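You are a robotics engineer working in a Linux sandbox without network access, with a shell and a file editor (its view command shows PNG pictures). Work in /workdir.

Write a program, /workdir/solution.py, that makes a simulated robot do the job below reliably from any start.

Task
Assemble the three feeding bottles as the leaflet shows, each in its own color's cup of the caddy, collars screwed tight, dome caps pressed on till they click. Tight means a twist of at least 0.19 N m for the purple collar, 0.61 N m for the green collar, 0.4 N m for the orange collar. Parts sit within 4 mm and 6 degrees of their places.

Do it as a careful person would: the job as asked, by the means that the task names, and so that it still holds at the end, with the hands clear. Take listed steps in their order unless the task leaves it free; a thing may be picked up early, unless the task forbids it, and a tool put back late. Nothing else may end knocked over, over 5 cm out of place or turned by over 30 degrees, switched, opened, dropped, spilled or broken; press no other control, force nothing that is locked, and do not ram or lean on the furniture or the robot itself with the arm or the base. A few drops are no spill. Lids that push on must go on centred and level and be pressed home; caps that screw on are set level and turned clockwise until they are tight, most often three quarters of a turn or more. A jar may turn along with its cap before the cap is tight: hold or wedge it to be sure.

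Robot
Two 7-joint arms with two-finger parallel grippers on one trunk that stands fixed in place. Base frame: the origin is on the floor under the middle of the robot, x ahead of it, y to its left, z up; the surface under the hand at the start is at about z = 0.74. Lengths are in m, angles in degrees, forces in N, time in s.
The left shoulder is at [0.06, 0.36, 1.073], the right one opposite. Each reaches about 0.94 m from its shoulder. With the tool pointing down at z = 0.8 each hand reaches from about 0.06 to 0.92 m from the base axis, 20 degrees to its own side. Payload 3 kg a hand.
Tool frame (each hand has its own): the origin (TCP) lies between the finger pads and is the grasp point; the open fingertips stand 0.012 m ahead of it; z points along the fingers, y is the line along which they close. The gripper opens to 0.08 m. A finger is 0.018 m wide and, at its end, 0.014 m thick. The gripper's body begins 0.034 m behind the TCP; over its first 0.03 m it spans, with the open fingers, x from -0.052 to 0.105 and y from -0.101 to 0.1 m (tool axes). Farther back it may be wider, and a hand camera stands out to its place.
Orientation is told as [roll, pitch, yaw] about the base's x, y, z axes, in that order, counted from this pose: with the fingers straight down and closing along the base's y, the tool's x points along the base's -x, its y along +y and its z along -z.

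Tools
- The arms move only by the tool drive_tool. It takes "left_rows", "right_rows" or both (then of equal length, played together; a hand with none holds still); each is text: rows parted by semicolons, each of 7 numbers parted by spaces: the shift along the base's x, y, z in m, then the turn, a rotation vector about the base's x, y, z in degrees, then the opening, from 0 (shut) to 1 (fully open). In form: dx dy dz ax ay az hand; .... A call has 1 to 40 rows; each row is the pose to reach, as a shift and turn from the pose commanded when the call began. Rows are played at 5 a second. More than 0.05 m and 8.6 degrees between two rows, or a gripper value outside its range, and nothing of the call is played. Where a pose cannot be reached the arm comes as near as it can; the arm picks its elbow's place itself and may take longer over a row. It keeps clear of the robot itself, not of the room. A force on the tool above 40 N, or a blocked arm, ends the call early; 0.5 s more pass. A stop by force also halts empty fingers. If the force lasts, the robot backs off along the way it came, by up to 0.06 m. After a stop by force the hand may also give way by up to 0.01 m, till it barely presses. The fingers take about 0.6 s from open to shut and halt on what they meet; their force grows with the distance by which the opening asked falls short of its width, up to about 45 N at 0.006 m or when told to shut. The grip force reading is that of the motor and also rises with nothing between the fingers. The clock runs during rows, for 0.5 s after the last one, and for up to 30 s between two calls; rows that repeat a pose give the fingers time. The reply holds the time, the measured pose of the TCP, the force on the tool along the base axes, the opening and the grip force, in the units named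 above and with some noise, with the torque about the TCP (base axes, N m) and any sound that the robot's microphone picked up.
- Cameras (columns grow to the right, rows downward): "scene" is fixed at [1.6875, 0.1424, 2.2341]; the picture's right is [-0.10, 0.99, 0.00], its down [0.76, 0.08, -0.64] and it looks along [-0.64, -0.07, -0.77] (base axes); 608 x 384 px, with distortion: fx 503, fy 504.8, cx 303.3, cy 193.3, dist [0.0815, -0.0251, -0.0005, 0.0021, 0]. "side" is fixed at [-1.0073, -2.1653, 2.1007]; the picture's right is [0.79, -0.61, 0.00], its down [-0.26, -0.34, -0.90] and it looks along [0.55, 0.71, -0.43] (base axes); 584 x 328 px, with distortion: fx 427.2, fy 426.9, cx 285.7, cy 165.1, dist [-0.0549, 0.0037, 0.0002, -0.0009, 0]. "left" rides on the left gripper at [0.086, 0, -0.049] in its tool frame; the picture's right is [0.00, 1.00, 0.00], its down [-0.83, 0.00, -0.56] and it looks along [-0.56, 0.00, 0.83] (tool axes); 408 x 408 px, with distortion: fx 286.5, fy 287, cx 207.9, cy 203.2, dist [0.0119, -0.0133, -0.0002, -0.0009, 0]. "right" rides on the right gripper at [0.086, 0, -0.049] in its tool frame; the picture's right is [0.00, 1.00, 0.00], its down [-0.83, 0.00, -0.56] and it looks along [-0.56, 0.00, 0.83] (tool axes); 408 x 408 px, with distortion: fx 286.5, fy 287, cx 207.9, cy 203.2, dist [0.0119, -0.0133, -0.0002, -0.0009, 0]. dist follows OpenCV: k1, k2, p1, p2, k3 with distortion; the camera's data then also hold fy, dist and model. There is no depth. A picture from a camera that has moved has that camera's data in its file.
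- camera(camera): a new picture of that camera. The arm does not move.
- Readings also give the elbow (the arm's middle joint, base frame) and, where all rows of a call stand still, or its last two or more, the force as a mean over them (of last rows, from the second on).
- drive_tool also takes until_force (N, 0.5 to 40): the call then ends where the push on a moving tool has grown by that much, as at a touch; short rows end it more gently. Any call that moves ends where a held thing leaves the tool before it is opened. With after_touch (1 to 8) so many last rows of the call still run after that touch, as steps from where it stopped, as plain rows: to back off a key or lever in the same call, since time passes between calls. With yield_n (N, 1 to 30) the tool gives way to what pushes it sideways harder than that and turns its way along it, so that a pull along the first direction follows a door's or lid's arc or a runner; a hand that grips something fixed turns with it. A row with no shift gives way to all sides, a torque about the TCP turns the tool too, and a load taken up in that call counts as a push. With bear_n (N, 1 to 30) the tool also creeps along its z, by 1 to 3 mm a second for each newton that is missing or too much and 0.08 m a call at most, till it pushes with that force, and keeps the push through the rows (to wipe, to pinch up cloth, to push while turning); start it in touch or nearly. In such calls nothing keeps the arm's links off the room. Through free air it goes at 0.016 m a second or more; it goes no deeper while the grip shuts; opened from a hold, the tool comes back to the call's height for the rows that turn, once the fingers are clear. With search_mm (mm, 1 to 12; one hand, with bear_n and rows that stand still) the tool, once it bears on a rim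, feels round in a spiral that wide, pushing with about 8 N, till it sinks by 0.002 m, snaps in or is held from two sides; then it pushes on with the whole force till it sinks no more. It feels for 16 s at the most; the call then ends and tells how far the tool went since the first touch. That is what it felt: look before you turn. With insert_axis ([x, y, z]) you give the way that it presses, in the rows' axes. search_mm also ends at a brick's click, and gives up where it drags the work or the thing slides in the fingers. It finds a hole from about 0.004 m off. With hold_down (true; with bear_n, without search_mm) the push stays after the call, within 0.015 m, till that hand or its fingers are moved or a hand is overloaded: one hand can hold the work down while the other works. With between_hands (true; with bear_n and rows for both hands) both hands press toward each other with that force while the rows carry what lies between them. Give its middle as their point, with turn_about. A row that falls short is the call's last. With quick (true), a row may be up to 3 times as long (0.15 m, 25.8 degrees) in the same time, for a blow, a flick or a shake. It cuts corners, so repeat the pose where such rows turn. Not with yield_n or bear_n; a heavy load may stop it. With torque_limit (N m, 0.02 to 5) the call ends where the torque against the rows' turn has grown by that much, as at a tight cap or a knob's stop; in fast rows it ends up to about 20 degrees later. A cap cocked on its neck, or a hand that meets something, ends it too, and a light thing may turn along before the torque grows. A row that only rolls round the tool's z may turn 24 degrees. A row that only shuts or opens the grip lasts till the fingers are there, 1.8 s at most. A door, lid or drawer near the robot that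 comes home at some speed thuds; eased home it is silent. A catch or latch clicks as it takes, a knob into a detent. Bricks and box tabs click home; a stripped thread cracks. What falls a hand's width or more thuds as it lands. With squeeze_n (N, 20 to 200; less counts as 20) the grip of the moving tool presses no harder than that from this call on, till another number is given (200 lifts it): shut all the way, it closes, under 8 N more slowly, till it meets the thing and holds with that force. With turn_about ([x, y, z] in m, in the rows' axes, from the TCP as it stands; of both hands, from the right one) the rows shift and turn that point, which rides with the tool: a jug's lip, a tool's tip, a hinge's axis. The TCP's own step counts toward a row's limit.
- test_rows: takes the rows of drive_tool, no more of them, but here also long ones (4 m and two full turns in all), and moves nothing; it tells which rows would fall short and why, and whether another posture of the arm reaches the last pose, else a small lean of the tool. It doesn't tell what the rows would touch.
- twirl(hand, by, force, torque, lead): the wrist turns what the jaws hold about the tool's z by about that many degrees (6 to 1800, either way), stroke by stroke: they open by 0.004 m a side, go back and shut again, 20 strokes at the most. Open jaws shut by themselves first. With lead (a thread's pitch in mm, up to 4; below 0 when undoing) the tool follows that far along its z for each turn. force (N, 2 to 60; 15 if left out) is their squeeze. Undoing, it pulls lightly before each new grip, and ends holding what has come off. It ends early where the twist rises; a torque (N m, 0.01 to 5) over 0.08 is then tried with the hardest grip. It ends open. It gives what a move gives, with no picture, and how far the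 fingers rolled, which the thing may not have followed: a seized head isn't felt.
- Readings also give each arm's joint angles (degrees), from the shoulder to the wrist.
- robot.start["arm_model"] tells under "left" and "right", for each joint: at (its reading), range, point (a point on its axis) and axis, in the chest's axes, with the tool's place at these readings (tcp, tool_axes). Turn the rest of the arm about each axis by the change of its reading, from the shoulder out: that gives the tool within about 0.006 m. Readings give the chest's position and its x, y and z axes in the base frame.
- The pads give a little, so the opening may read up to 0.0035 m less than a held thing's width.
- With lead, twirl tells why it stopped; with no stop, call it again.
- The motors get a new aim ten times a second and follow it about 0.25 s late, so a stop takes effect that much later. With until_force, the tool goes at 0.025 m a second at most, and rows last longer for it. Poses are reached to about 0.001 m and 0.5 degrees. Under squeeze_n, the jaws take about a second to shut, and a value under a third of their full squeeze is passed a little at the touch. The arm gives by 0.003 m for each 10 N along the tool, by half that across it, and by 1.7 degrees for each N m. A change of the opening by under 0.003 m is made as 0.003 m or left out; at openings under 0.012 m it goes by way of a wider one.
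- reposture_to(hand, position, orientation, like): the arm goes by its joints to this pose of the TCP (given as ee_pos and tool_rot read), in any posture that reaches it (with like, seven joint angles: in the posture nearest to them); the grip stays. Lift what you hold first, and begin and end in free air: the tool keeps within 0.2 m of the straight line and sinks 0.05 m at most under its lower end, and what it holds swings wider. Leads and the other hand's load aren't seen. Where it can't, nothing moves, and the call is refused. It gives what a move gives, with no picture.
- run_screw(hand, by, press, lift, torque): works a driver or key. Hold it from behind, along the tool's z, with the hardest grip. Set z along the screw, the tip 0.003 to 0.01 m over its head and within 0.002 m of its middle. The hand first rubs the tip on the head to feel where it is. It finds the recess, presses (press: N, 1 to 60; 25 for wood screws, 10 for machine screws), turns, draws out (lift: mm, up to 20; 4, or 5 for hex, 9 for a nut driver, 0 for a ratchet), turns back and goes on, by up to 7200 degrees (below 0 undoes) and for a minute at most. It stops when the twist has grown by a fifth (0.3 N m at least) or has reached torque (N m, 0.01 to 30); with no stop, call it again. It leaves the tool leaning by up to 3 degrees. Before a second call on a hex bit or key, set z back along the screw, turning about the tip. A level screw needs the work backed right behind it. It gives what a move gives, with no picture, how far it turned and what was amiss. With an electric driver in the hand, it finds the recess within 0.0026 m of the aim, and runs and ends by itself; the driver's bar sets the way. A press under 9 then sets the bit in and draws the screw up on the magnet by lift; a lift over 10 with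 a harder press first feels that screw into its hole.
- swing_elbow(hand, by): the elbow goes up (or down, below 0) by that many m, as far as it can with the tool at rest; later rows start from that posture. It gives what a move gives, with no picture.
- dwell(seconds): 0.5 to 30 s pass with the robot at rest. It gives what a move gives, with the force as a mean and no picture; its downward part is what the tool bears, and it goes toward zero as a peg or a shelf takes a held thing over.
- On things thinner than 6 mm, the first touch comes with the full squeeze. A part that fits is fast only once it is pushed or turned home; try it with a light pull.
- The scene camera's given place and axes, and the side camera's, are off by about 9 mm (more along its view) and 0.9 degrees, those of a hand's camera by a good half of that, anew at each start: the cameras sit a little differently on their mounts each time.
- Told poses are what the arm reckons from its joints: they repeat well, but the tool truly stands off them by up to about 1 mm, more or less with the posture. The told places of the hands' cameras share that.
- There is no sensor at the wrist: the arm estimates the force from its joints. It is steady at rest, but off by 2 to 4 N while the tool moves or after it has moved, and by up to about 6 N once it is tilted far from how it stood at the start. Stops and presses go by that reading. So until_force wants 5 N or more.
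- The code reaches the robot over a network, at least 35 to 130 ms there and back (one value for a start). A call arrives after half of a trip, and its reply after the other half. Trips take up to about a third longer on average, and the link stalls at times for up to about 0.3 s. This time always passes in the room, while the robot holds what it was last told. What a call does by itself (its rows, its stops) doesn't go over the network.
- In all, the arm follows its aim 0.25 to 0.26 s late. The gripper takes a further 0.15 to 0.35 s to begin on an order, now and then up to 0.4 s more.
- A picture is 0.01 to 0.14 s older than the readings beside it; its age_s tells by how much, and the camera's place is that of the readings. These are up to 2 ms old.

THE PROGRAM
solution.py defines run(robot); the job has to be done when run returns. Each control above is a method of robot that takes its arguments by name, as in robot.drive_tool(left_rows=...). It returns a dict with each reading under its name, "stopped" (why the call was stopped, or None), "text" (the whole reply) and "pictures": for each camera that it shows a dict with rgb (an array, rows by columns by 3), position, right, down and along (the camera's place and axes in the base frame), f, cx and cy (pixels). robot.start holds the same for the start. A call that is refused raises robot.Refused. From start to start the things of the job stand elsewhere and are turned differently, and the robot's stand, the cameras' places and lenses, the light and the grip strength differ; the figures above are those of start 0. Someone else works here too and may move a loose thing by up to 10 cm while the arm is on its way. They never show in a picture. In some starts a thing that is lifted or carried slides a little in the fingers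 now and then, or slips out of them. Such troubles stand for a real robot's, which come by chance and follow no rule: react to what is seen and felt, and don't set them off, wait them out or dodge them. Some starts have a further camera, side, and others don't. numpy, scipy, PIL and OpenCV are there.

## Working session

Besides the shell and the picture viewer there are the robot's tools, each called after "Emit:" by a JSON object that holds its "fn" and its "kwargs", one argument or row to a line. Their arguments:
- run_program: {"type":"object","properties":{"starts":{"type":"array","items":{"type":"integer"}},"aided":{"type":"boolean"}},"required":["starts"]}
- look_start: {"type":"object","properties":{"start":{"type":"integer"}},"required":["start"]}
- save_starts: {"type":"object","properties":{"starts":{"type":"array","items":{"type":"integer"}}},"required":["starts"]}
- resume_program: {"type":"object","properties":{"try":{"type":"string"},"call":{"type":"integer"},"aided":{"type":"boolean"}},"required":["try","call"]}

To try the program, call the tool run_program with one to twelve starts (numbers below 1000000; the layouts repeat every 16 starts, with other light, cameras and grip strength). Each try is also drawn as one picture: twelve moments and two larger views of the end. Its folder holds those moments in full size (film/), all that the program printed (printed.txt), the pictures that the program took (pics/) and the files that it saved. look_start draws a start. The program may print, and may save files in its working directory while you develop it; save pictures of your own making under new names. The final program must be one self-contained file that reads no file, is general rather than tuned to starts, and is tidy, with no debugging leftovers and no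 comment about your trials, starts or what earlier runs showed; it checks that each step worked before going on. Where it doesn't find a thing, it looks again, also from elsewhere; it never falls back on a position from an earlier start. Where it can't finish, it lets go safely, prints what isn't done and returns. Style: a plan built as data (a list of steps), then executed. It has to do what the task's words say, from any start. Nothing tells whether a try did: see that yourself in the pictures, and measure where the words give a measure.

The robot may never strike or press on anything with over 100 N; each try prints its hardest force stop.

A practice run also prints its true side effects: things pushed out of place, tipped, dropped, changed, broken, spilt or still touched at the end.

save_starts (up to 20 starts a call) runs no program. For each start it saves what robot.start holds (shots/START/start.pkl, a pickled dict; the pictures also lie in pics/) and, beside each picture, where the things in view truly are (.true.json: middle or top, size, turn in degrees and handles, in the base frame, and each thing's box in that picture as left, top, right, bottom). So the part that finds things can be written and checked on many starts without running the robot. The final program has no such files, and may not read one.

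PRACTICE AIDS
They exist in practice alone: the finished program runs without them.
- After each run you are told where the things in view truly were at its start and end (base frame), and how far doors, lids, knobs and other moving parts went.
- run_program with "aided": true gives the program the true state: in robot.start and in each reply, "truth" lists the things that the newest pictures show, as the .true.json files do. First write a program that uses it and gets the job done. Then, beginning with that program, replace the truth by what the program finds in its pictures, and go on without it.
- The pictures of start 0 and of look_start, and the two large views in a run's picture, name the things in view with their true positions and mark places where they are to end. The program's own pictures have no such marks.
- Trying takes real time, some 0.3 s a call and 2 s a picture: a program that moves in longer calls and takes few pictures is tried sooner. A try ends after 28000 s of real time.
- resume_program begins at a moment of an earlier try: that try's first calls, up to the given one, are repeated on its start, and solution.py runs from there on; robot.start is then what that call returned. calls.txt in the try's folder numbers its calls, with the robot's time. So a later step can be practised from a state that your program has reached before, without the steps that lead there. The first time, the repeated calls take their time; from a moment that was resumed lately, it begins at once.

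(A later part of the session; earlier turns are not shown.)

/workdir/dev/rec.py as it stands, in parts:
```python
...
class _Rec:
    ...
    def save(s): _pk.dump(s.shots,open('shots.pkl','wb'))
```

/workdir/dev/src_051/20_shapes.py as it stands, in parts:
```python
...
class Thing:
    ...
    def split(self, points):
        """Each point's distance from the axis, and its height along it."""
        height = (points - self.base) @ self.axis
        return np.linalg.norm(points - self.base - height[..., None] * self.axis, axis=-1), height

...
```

View /workdir/runs/051_start512/film.png

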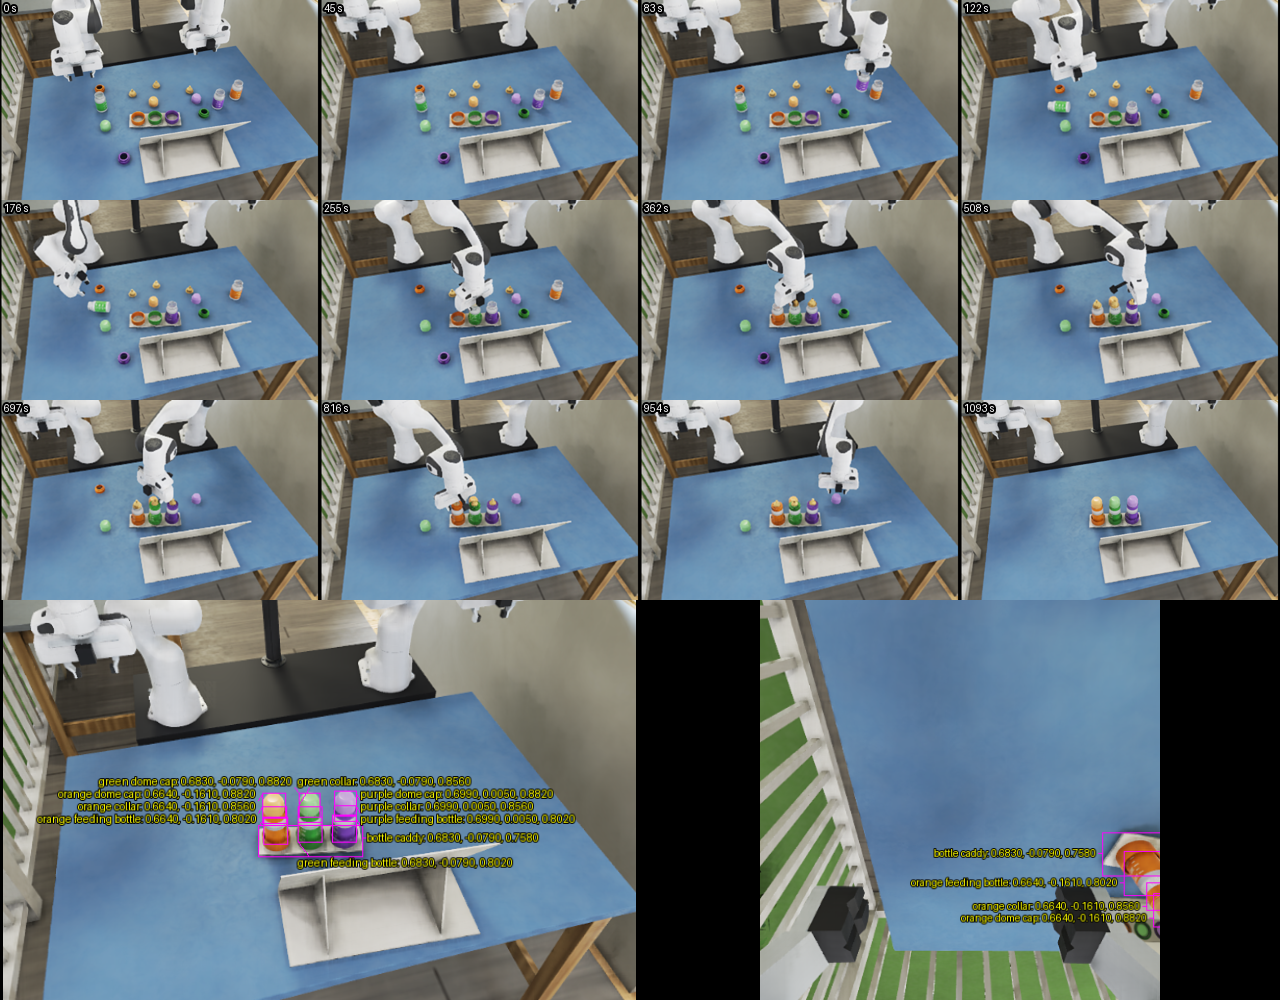

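```bash
cd /workdir; ls runs/051_start512; ls runs/051_start512/film; ls runs/051_start512/pics | tail -8; head -5 runs/051_start512/calls.txt | cut -c1-250; for d in runs/051_*; do echo "== $d"; cat $d/printed.txt; done; cat dev/E.sh
```

```text
calls.txt
film
film.png
pics
printed.txt
solution.py
00_0s.png
01_45s.png
02_83s.png
03_122s.png
04_176s.png
05_255s.png
06_362s.png
07_508s.png
08_697s.png
09_816s.png
10_954s.png
11_1093s.png
732_left.json
732_left.png
737_left.json
737_left.png
746_left.json
746_left.png
761_left.json
761_left.png
1 1.3 s drive_tool
2 2.2 s drive_tool
3 4.3 s drive_tool
4 4.4 s camera
5 4.5 s camera
== runs/051_start512
bottle on the green cup: stopped in row 3 (right hand): the held thing left the tool; the commanded pose is now the measured one
Done.
== runs/051_start513
bottle on the orange cup: stopped in row 4 (left hand): the held thing left the tool; the commanded pose is now the measured one
nipple on the purple cup: the fingers do not hold the nipple
Done.
== runs/051_start514
caddy within reach: something on the table has been moved
Done.
== runs/051_start515
bottle on the orange cup: something on the table has been moved
bottle on the orange cup: stopped in row 4 (right hand): the held thing left the tool; the commanded pose is now the measured one
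Done.
== runs/051_start516
Done.
== runs/051_start517
bottle on the green cup: stopped in row 4 (right hand): the held thing left the tool; the commanded pose is now the measured one
Done.
== runs/051_start518
collar on the purple cup: something on the table has been moved
Done.
== runs/051_start519
cameras aligned: something on the table has been moved
Done.
== runs/051_start520
Done.
== runs/051_start521
Done.
== runs/051_start524
nipple on the orange cup: something on the table has been moved
Done.
== runs/051_start527
Done.
#!/bin/sh
# events of one run: E.sh RUN [first] [count]
grep -E "^(!!|\*\*|  -- examine|== shove|  -- sits False)" /workdir/runs/$1/log.txt | grep -v "test drop" | sed 's/  -- examine/ ex/; s/setback in //; s/something on the table has been moved/MOVED/; s/stopped in row//; s/; the commanded.*//' | sed -E 's/ +/ /g' | cut -c1-140 | uniq -c | sed -E 's/^ +1 //' | tail -n +${2:-1} | head -${3:-20}
```

```bash
cd /workdir && python3 - <<'E'
from PIL import Image, ImageDraw
import glob
starts=[513,515,516,517,520,521]
W,H=400,253
sheet=Image.new('RGB',(W*4,H*len(starts)))
for r,s in enumerate(starts):
    fs=sorted(glob.glob(f'runs/051_start{s}/film/*.png'))
    for c,k in enumerate([3,7,9,11]):
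        im=Image.open(fs[k]).convert('RGB').resize((W,H))
        ImageDraw.Draw(im).text((4,H-14),f'{s} {fs[k].split("/")[-1]}',fill=(255,255,0))
        sheet.paste(im,(c*W,r*H))
sheet.save('dev/sheet051.png')
E
grep -n -i "stop\|force" runs/051_start516/calls.txt | head
```

```text
(no output)
```

View /workdir/dev/sheet051.png

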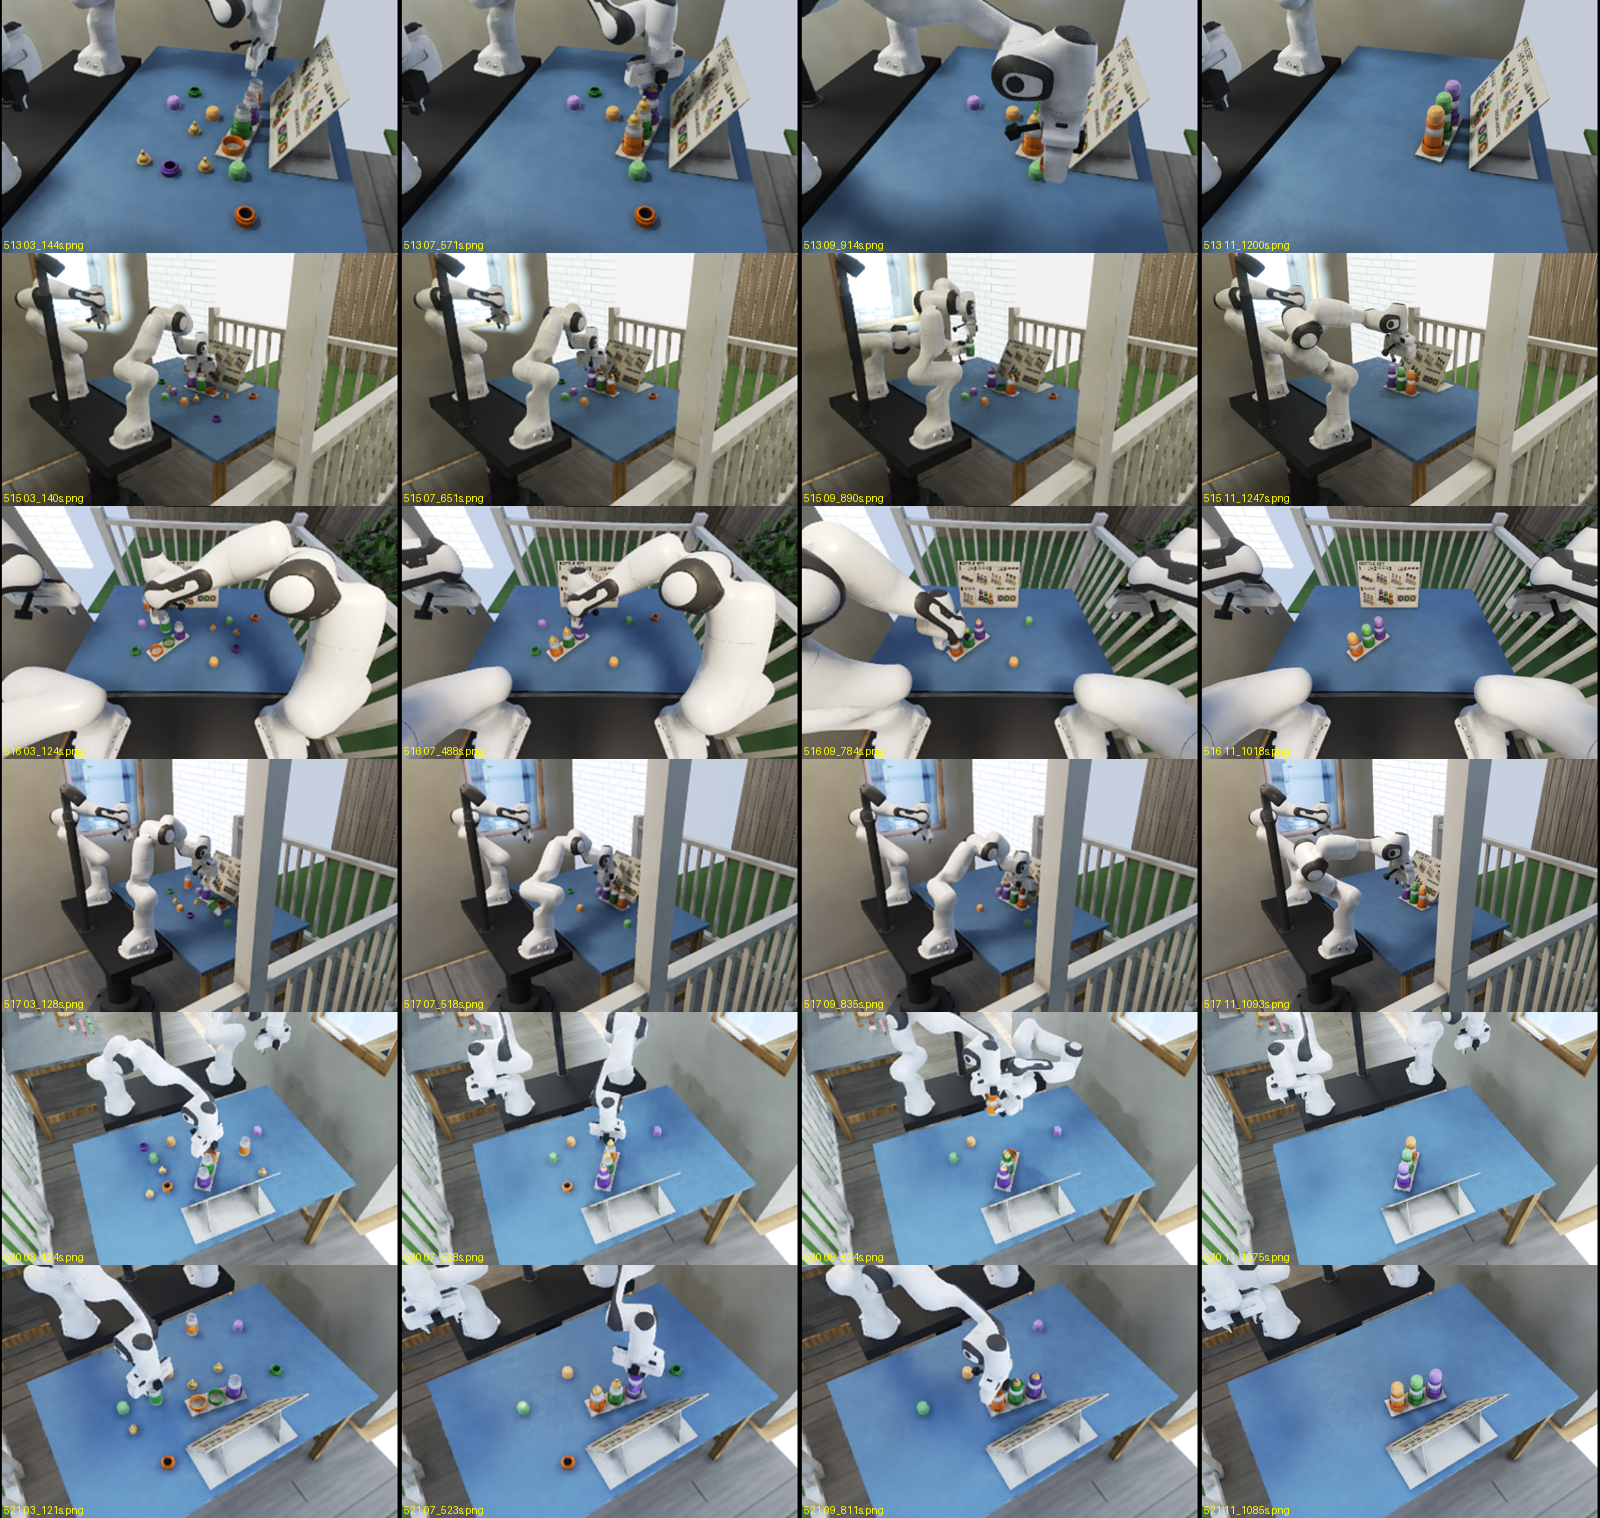

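```bash
cd /workdir && cat dev/src/00_head.py dev/src/70_plan.py; wc -l dev/src/*; grep -n "def " dev/src/60_job.py
```

```text
"""Assemble three feeding bottles in their caddy.

The hand cameras find the parts by fitting their outlines to the pictures. The plan then
puts on bottles, nipples, collars and dome caps in the order of the leaflet. A collar is
run down in the cup, and tightened in the air while the other hand holds the bottle.

Lengths are in m, angles in degrees. A pose is (x, y, z, yaw, pitch) in the base frame;
at pitch 0 the fingers point down, and a negative pitch swings them toward the heading.
"""
import contextlib
import functools
import itertools
import math
from collections import Counter
from dataclasses import dataclass, field

import cv2
import numpy as np
from scipy.ndimage import map_coordinates
from scipy.optimize import least_squares
from scipy.spatial.transform import Rotation

TABLE = 0.74
UP = np.array([0.0, 0.0, 1.0])
COLOURS = ('purple', 'green', 'orange')


class Setback(Exception):
    """A step did not go as it should have."""


# ---------------------------------------------------------------------------- the plan

ATTEMPTS = 8


@dataclass(frozen=True)
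class Step:
    aim: str                  # what is true once the step is done
    call: tuple               # the method of Job that does it, and its arguments
    colour: str = None        # the bottle whose later steps build on it


def build_plan():
    """The steps in the order of the leaflet."""
    def seat(kind, colour):
        return Step(f'{kind} on the {colour} cup', ('seat', kind, colour), colour)

    plan = [Step('cameras aligned', ('align_cameras',)),
            Step('caddy within reach', ('bring_caddy',))]
    for colour in COLOURS:
        plan += [Step(f'room round the {colour} cup', ('make_room', colour)),
                 seat('bottle', colour)]
    plan += [seat('nipple', colour) for colour in COLOURS]
    for colour in COLOURS:
        plan += [seat('collar', colour),
                 Step(f'{colour} collar screwed down', ('run_down', colour), colour),
                 Step(f'{colour} collar tight', ('tighten', colour), colour)]
    plan += [Step(f'{colour} dome clicked on', ('cap', colour), colour) for colour in COLOURS]
    return plan


def next_step(plan, done, tries):
    """The first step that does not hold, leaving out what builds on a step given up."""
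    stuck = set()
    for step in plan:
        if step.call not in done and not (step.colour and step.colour in stuck):
            if tries[step] < ATTEMPTS:
                return step
            stuck.add(step.colour)
    return None


def attempt(job, aim, action, *arguments):
    """Run one action of the job. True if it worked."""
    try:
        getattr(job, action)(*arguments)
    except (Setback, job.robot.Refused, ValueError, LookupError) as trouble:
        print(f'{aim}: {trouble}')
        return False
    return True


def run(robot):
    job, plan, tries = Job(robot), build_plan(), Counter()
    if not any(attempt(job, 'looking round', 'survey') for _ in range(2)):
        print('Not done: everything.')
        return
    while step := next_step(plan, job.done, tries):
        tries[step] += 1
        if attempt(job, step.aim, *step.call):
            job.done.add(step.call)
        else:
            any(attempt(job, 'recovering', 'recover') for _ in range(2))
    for arm in job.arms:
        attempt(job, 'clearing the hands', 'free_hand', arm)
    undone = [step.aim for step in plan if step.call not in job.done]
    print('Not done: ' + '; '.join(undone) if undone else 'Done.')
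    30 dev/src/00_head.py
   238 dev/src/10_motion.py
   205 dev/src/20_shapes.py
   220 dev/src/30_view.py
   238 dev/src/40_find.py
   154 dev/src/50_space.py
  1040 dev/src/60_job.py
    68 dev/src/70_plan.py
  2193 total
24:def mirrored(arm, place):
33:    def __init__(self, robot):
50:    def cup(self, colour):
53:    def on_caddy(self):
56:    def things(self, but=()):
60:    def lose(self, thing):
65:    def stack(self, thing, colour):
74:    def unstack(self, colour):
87:    def gap(self, points, but=(), things=None):
95:    def clearance(self, arm, pose, width, but=(), things=None):
99:    def allowed(self, arm, pose):
107:    def look(self, arm):
111:    def differences(self, view):
126:    def expect_no_change(self, view):
136:    def look_round(self, places):
149:    def look_about(self, arm, point, z, back=0.0):
165:    def survey(self):
182:    def align_cameras(self):
186:            def cost(thing):
198:    def take_stock(self):
220:    def still_there(self, thing, views, least):
224:    def lacks(self, colour):
227:    def search(self, views, colour):
241:    def examine(self, point, colour):
245:        def ease(arm):
271:    def find_again(self, thing):
279:    def caddy_freedoms(self, span, turn, colour='green'):
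282:    def fit_caddy(self, views, span, turn, colour='green', others=()):
290:    def find_caddy(self, views):
311:    def sight(self, view, thing, span, rise=0.0):
321:    def carry(self, arm):
327:    def hold(self, arm, things):
333:    def held(self, arm):
337:    def cruise(self, arm, pitch=0.0):
345:    def rise(self, arm, z):
356:    def park(self, arm):
369:    def cross(self, arm, goal):
380:    def travel(self, arm, goal):
391:    def lower(self, arm, goal, force=6.0):
399:    def come_over(self, arm, pose):
402:    def descend(self, arm, goal):
409:    def grip_pose(self, thing, yaw, pitch):
413:    def width(self, thing, pose):
419:    def opening(self, thing, pose):
423:    def failures(self, pose):
428:    def good_yaws(self, arm, pose_for, width, target, but, things=None):
446:    def grasp(self, arm, thing, pitches=(0.0,), things=None):
455:    def any_grasp(self, thing, things=None):
466:    def turning_grasp(self, thing, things, excess=math.inf):
487:    def serving(self, point, spare=-math.inf):
496:    def take(self, arm, thing, pose, squeeze=GENTLE):
527:    def shut(self, arm, thing, squeeze):
533:    def let_go(self, arm):
539:    def see_held(self, arm, view):
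555:    def upright_pose(self, arm, base, yaw):
560:    def free_spot(self, arm, takers):
574:            def pose_for(yaw):
589:    def set_down(self, arm, takers):
605:    def shift(self, thing, takers):
619:    def shove_start(self, thing, way, far):
640:    def shove(self, thing):
666:    def fetch(self, kind, colour):
687:    def aim_point(self, view, kind, colour, held):
702:    def yaw_over(self, arm, pose_for, width, pile, held=()):
709:    def put_on(self, arm, colour):
718:        def pose_for(point, z, yaw):
737:    def feel_in(self, arm, goal, home):
749:    def sits(self, thing, colour, views, above):
763:    def inspect(self, thing, colour, above):
770:    def check_seat(self, arm, thing, colour, above=0.0):
777:    def clear_cup(self, kind, colour, above):
788:    def seat(self, kind, colour):
799:    def cap(self, colour):
819:    def press_top(self, dome, colour):
835:    def press(self, arm, force):
844:    def ease_off(self, arm):
850:    def nearest_arm(self, colour):
857:    def grip_collar(self, arm, colour, yaw, rise=0.0):
873:    def run_down(self, colour):
892:    def tighten(self, colour):
925:    def put_back(self, arm, colour):
933:    def twist(self, arm, holder, goal):
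935:        def felt():
951:    def finished_pile(self, colours=COLOURS):
956:    def make_room(self, colour):
965:    def still_holds(self, arm):
970:    def free_hand(self, arm):
989:    def recover(self):
997:    def bring_caddy(self):
```

```bash
cd /workdir && sed -n '356,368p;788,996p' dev/src/60_job.py; sed -n 1,23p dev/src/60_job.py; python3 - <<'E'
from PIL import Image
a=[Image.open(f'runs/051_start{s}/film.png').convert('RGB').crop((0,600,1280,1000)) for s in (515,517)]
im=Image.new('RGB',(1280,800))
for i,x in enumerate(a): im.paste(x,(0,400*i))
im.save('dev/ends051.png')
E
```

```text
    def park(self, arm):
        """Bring the arm to its rest; by its joints if the straight way fails it high up."""
        rest = mirrored(arm, PARK)
        if np.linalg.norm(arm.pos - rest[:3]) > 0.01:
            try:
                self.rise(arm, self.cruise(arm) + 0.03)
                self.mover.raise_elbow(arm)
                self.cross(arm, rest)
            except Setback:
                if arm.pos[2] < self.cruise(arm) - 0.03:
                    raise
        self.mover.reposture(arm, rest, PARK_JOINTS * [arm.sign, 1, 1, 1, 1, 1, arm.sign])

    def seat(self, kind, colour):
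        """Put a part in its place over a cup, unless it is there already."""
        above = THREAD_RISE if kind == 'collar' else 0.0
        thing = self.clear_cup(kind, colour, above)
        if thing is None:
            arm, thing = self.fetch(kind, colour)
            self.put_on(arm, colour)
            self.let_go(arm)
            self.check_seat(arm, thing, colour, above)
        self.stack(thing, colour)

    def cap(self, colour):
        """Put the dome on, unless it lies there already, and press it till it clicks."""
        if 'dome' not in self.stacks[colour]:
            dome, clicks = self.clear_cup('dome', colour, DOME_RISE), self.mover.clicks
            if dome is None:
                arm, dome = self.fetch('dome', colour)
                self.put_on(arm, colour)
                self.mover.jaws(arm, 0.0, squeeze_n=FIRM)
                if self.mover.clicks == clicks:
                    self.press(arm, 28.0)
                self.ease_off(arm)
                self.let_go(arm)
            for _ in range(2):
                if self.mover.clicks == clicks:
                    self.press_top(dome, colour)
            if self.mover.clicks == clicks:
                raise Setback(f'the {dome} has not clicked')
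            self.stack(dome, colour)
        self.check_seat(self.nearest_arm(colour), self.stacks[colour]['dome'], colour)

    def press_top(self, dome, colour):
        """Press on a dome with shut fingers; out of the grip it is round and settles level."""
        arm, pile = self.nearest_arm(colour), [self.cup(colour), *self.stacks[colour].values()]
        dome.base, dome.axis = on_table(dome.base, dome.shape.seat + DOME_RISE), UP
        z = dome.bounds[1] + hand_depth(0.0)
        yaw = self.yaw_over(arm, lambda yaw: pose_at(dome.base, z, yaw), 0.0, pile + [dome])
        self.come_over(arm, pose_at(dome.base, z, yaw))
        self.sight(self.look(arm), dome, 0.004)
        self.mover.jaws(arm, 0.0)
        self.mover.move(arm, pose_at(dome.base, arm.pos[2], yaw))
        if self.lower(arm, pose_at(dome.base, z - 0.007, yaw)):
            self.press(arm, 35.0)
            self.ease_off(arm)
        self.rise(arm, z + 0.02)
        self.mover.jaws(arm, JAW_SPAN)

    def press(self, arm, force):
        """Press down step by step till the force is there, or till something clicks."""
        start, idle, clicks = arm.pos[2], arm.force[2], self.mover.clicks
        for _ in range(18):
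            stop = self.mover.push(arm, raised(arm.aim, -0.0025), hold=1)
            if (stop or self.mover.clicks > clicks or arm.force[2] - idle > force
                    or arm.pos[2] < start - 0.014):
                break

    def ease_off(self, arm):
        """Take the pressure off without lifting."""
        self.mover.push(arm, pose_at(arm.aim, arm.pos[2], *arm.aim[3:]), step=0.01, hold=1)

    # ---- screwing

    def nearest_arm(self, colour):
        cup = self.cup(colour)
        arms = self.serving(cup.base)
        if not arms:
            raise Setback(f'the {colour} cup is out of reach')
        return min(arms, key=lambda arm: np.linalg.norm((arm.pos - cup.base)[:2]))

    def grip_collar(self, arm, colour, yaw, rise=0.0):
        """Look at the collar from where the hand is, turn to the yaw and take it firmly."""
        collar = self.stacks[colour]['collar']
        arm.opening = (2 * collar.shape.radius + 0.014) / JAW_SPAN
        above = pose_at(collar.base, TABLE + 0.178, arm.pose[3])
        if np.linalg.norm((arm.pos - above[:3])[:2]) > 0.01:
            self.travel(arm, pose_at(above, above[2], yaw))
        else:
            self.mover.move(arm, above, step=0.02)
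            self.mover.spin(arm, yaw)
        if not self.sight(self.look(arm), collar, 0.006, rise):
            raise Setback(f'the {collar} is not where it was')
        self.mover.move(arm, pose_at(collar.base, COLLAR_GRIP_Z + 0.02, yaw), step=0.02)
        self.mover.settle(arm, pose_at(collar.base, COLLAR_GRIP_Z + 0.001, yaw))
        self.shut(arm, collar, FIRM)

    def run_down(self, colour):
        """Screw the collar down to its seat, pressing so that the bottle stays put."""
        arm, collar = self.nearest_arm(colour), self.stacks[colour]['collar']
        low, high = np.add(arm.yaws(collar.base), (15.0, -15.0))
        lead = THREAD_PITCH * (high - low) / 360.0
        for _ in range(5):
            self.grip_collar(arm, colour, high, THREAD_RISE)
            self.press(arm, 10.0)
            turned = pose_at(arm.aim, arm.aim[2] - lead / 2, low)
            stop = self.mover.push(arm, turned, turn=15.0, hold=1)
            self.ease_off(arm)
            self.let_go(arm)
            if stop:
                raise Setback(stop)
            collar.base = collar.base - lead * UP
            if collar.base[2] < TABLE + collar.shape.seat:
                break
        self.check_seat(arm, collar, colour)

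    def tighten(self, colour):
        """Lift the bottle by its collar, hold it with the other hand, twist, and put it back."""
        if not self.stacks[colour]:
            self.seat('assembly', colour)
        arm, stack = self.nearest_arm(colour), self.stacks[colour]
        holder, body = self.mover.other(arm), list(stack.values())
        yaw = self.yaw_over(arm, lambda yaw: pose_at(stack['collar'].base, COLLAR_GRIP_Z, yaw),
                            0.07, [self.cup(colour), *body])
        self.grip_collar(arm, colour, yaw)
        for thing in body:
            thing.base = np.array([*stack['collar'].base[:2], thing.base[2]])
        self.hold(arm, body)
        self.mover.move(arm, raised(arm.pose, 0.04), step=0.01)
        self.travel(arm, mirrored(arm, STATION))
        self.see_held(arm, self.look(arm))
        bottle, way = stack['bottle'], arm.sign * 75.0
        grip = np.array([*(bottle.at(0.04) - 0.003 * heading(way)), way, -90.0])
        path = [advanced(grip, -0.15, way) + [0, 0, 0.05, 0, 45.0], advanced(grip, -0.10, way)]
        holder.opening = 1.0
        for pose in path:
            self.mover.move(holder, pose)
        try:
            self.mover.move(holder, grip, step=0.02, hold=1)
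            self.shut(holder, bottle, FIRM)
            twist = self.twist(arm, holder, TIGHT[colour] + TIGHT_MARGIN)
        finally:
            self.mover.release(holder, JAW_SPAN)
            for pose in [*path[::-1], mirrored(holder, PARK)]:
                self.mover.move(holder, pose)
        self.put_back(arm, colour)
        if twist < TIGHT[colour] + TIGHT_MARGIN:
            raise Setback(f'the {colour} collar is not tight')

    def put_back(self, arm, colour):
        stack = self.stacks[colour]
        self.put_on(arm, colour)
        self.let_go(arm)
        for thing in stack.values():
            thing.base, thing.axis = on_table(thing.base, thing.shape.seat), UP
        self.check_seat(arm, stack['collar'], colour)

    def twist(self, arm, holder, goal):
        """Turn the collar in small steps till both arms feel the twist. Returns the most felt."""
        def felt():
            return (arm.torque[2] - holder.torque[2]) / 2

        self.mover.push(arm, arm.aim, hold=3)
        idle, twist, most = felt(), 0.0, 0.0
        while most < goal and arm.aim[3] > arm.yaws(arm.pos)[0] + 10.0:
            turn = np.clip((goal + 0.1 - twist) / 0.25, 1.0, 4.0)
            if self.mover.push(arm, arm.aim - [0, 0, 0, turn, 0], hold=3):
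                break
            twist = felt() - idle
            most = max(most, twist)
        self.mover.push(arm, arm.aim + [0, 0, 0, max(twist, 0.0) / 0.5, 0], hold=1)
        return most

    # ---- making room, and getting out of trouble

    def finished_pile(self, colours=COLOURS):
        """The caddy as it will stand once these bottles are assembled."""
        return self.cups + [seated(kind, colour, self.cup(colour).base)
                            for colour in colours for kind in PARTS]

    def make_room(self, colour):
        """Move aside the small parts that the hand could not take once this bottle is assembled."""
        pile = self.finished_pile(COLOURS[:COLOURS.index(colour) + 1])
        small = [thing for thing in self.loose if not thing.shape.sleeve]
        for thing in small:
            later = pile + [other for other in small if other is not thing]
            if not self.any_grasp(thing, later) and self.any_grasp(thing):
                self.shift(thing, self.arms)

    def still_holds(self, arm):
        for _ in range(2 if arm.load else 0):
            self.mover.jaws(arm, 0.0)
        return arm.holds()

    def free_hand(self, arm):
        """Put down what the arm still holds, if need be where it was taken, and park the arm."""
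        if len(arm.load) > 1:
            self.hold(arm, [self.unstack(self.held(arm)[0].colour)])
        held = self.held(arm)
        for _ in range(2):
            if self.still_holds(arm):
                with contextlib.suppress(Setback):
                    self.set_down(arm, self.arms)
        if self.still_holds(arm):
            self.come_over(arm, arm.origin)
            self.lower(arm, arm.origin)
        if arm.load or arm.opening == 0.0:
            self.let_go(arm)
        for thing in held:
            self.lose(thing)
        arm.opening = max(arm.opening, 0.6)
        self.park(arm)

    def recover(self):
        """After a setback: empty both hands and look for everything anew."""
        for arm in sorted(self.arms, key=lambda arm: len(arm.load)):
            self.free_hand(arm)
        self.take_stock()

    # ---- the caddy


# ----------------------------------------------------------------------------- the job

TIGHT = {'purple': 0.19, 'green': 0.61, 'orange': 0.40}
TIGHT_MARGIN = 0.35
THREAD_PITCH = 0.0035
THREAD_RISE = 0.006           # how much higher a collar lies before it is screwed down
DOME_RISE = 0.003             # and a dome before it clicks
COLLAR_GRIP_Z = TABLE + 0.1255
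GENTLE, FIRM = 20, 200
SPARE_REACH = 0.004
NUDGES = ((0.0018, 0), (0.0018, 60), (0.0018, -60), (0.0034, 0), (0.0018, 120), (0.0018, -120),
          (0.0018, 180))
SURVEY = ((0.40, 0.33, 1.14, 0.0), (0.62, 0.30, 1.12, -90.0), (0.62, 0.18, 1.12, 80.0))
SECOND_SURVEY = ((0.42, 0.26, 1.12, 75.0), (0.58, 0.22, 1.10, 0.0), (0.76, 0.36, 1.08, -130.0),
                 (0.42, 0.40, 1.12, -90.0))
CLOSE_LOOK_Z = TABLE + 0.15
ASIDE = 0.05                  # how far the hand stands back for a slanting view
PARK = (0.35, 0.50, 1.10, 0.0)
PARK_JOINTS = np.array([-26.0, -43.0, 0.0, 153.0, 0.0, 70.0, -26.0])
STATION = (0.52, 0.05, 1.10, 0.0)
```

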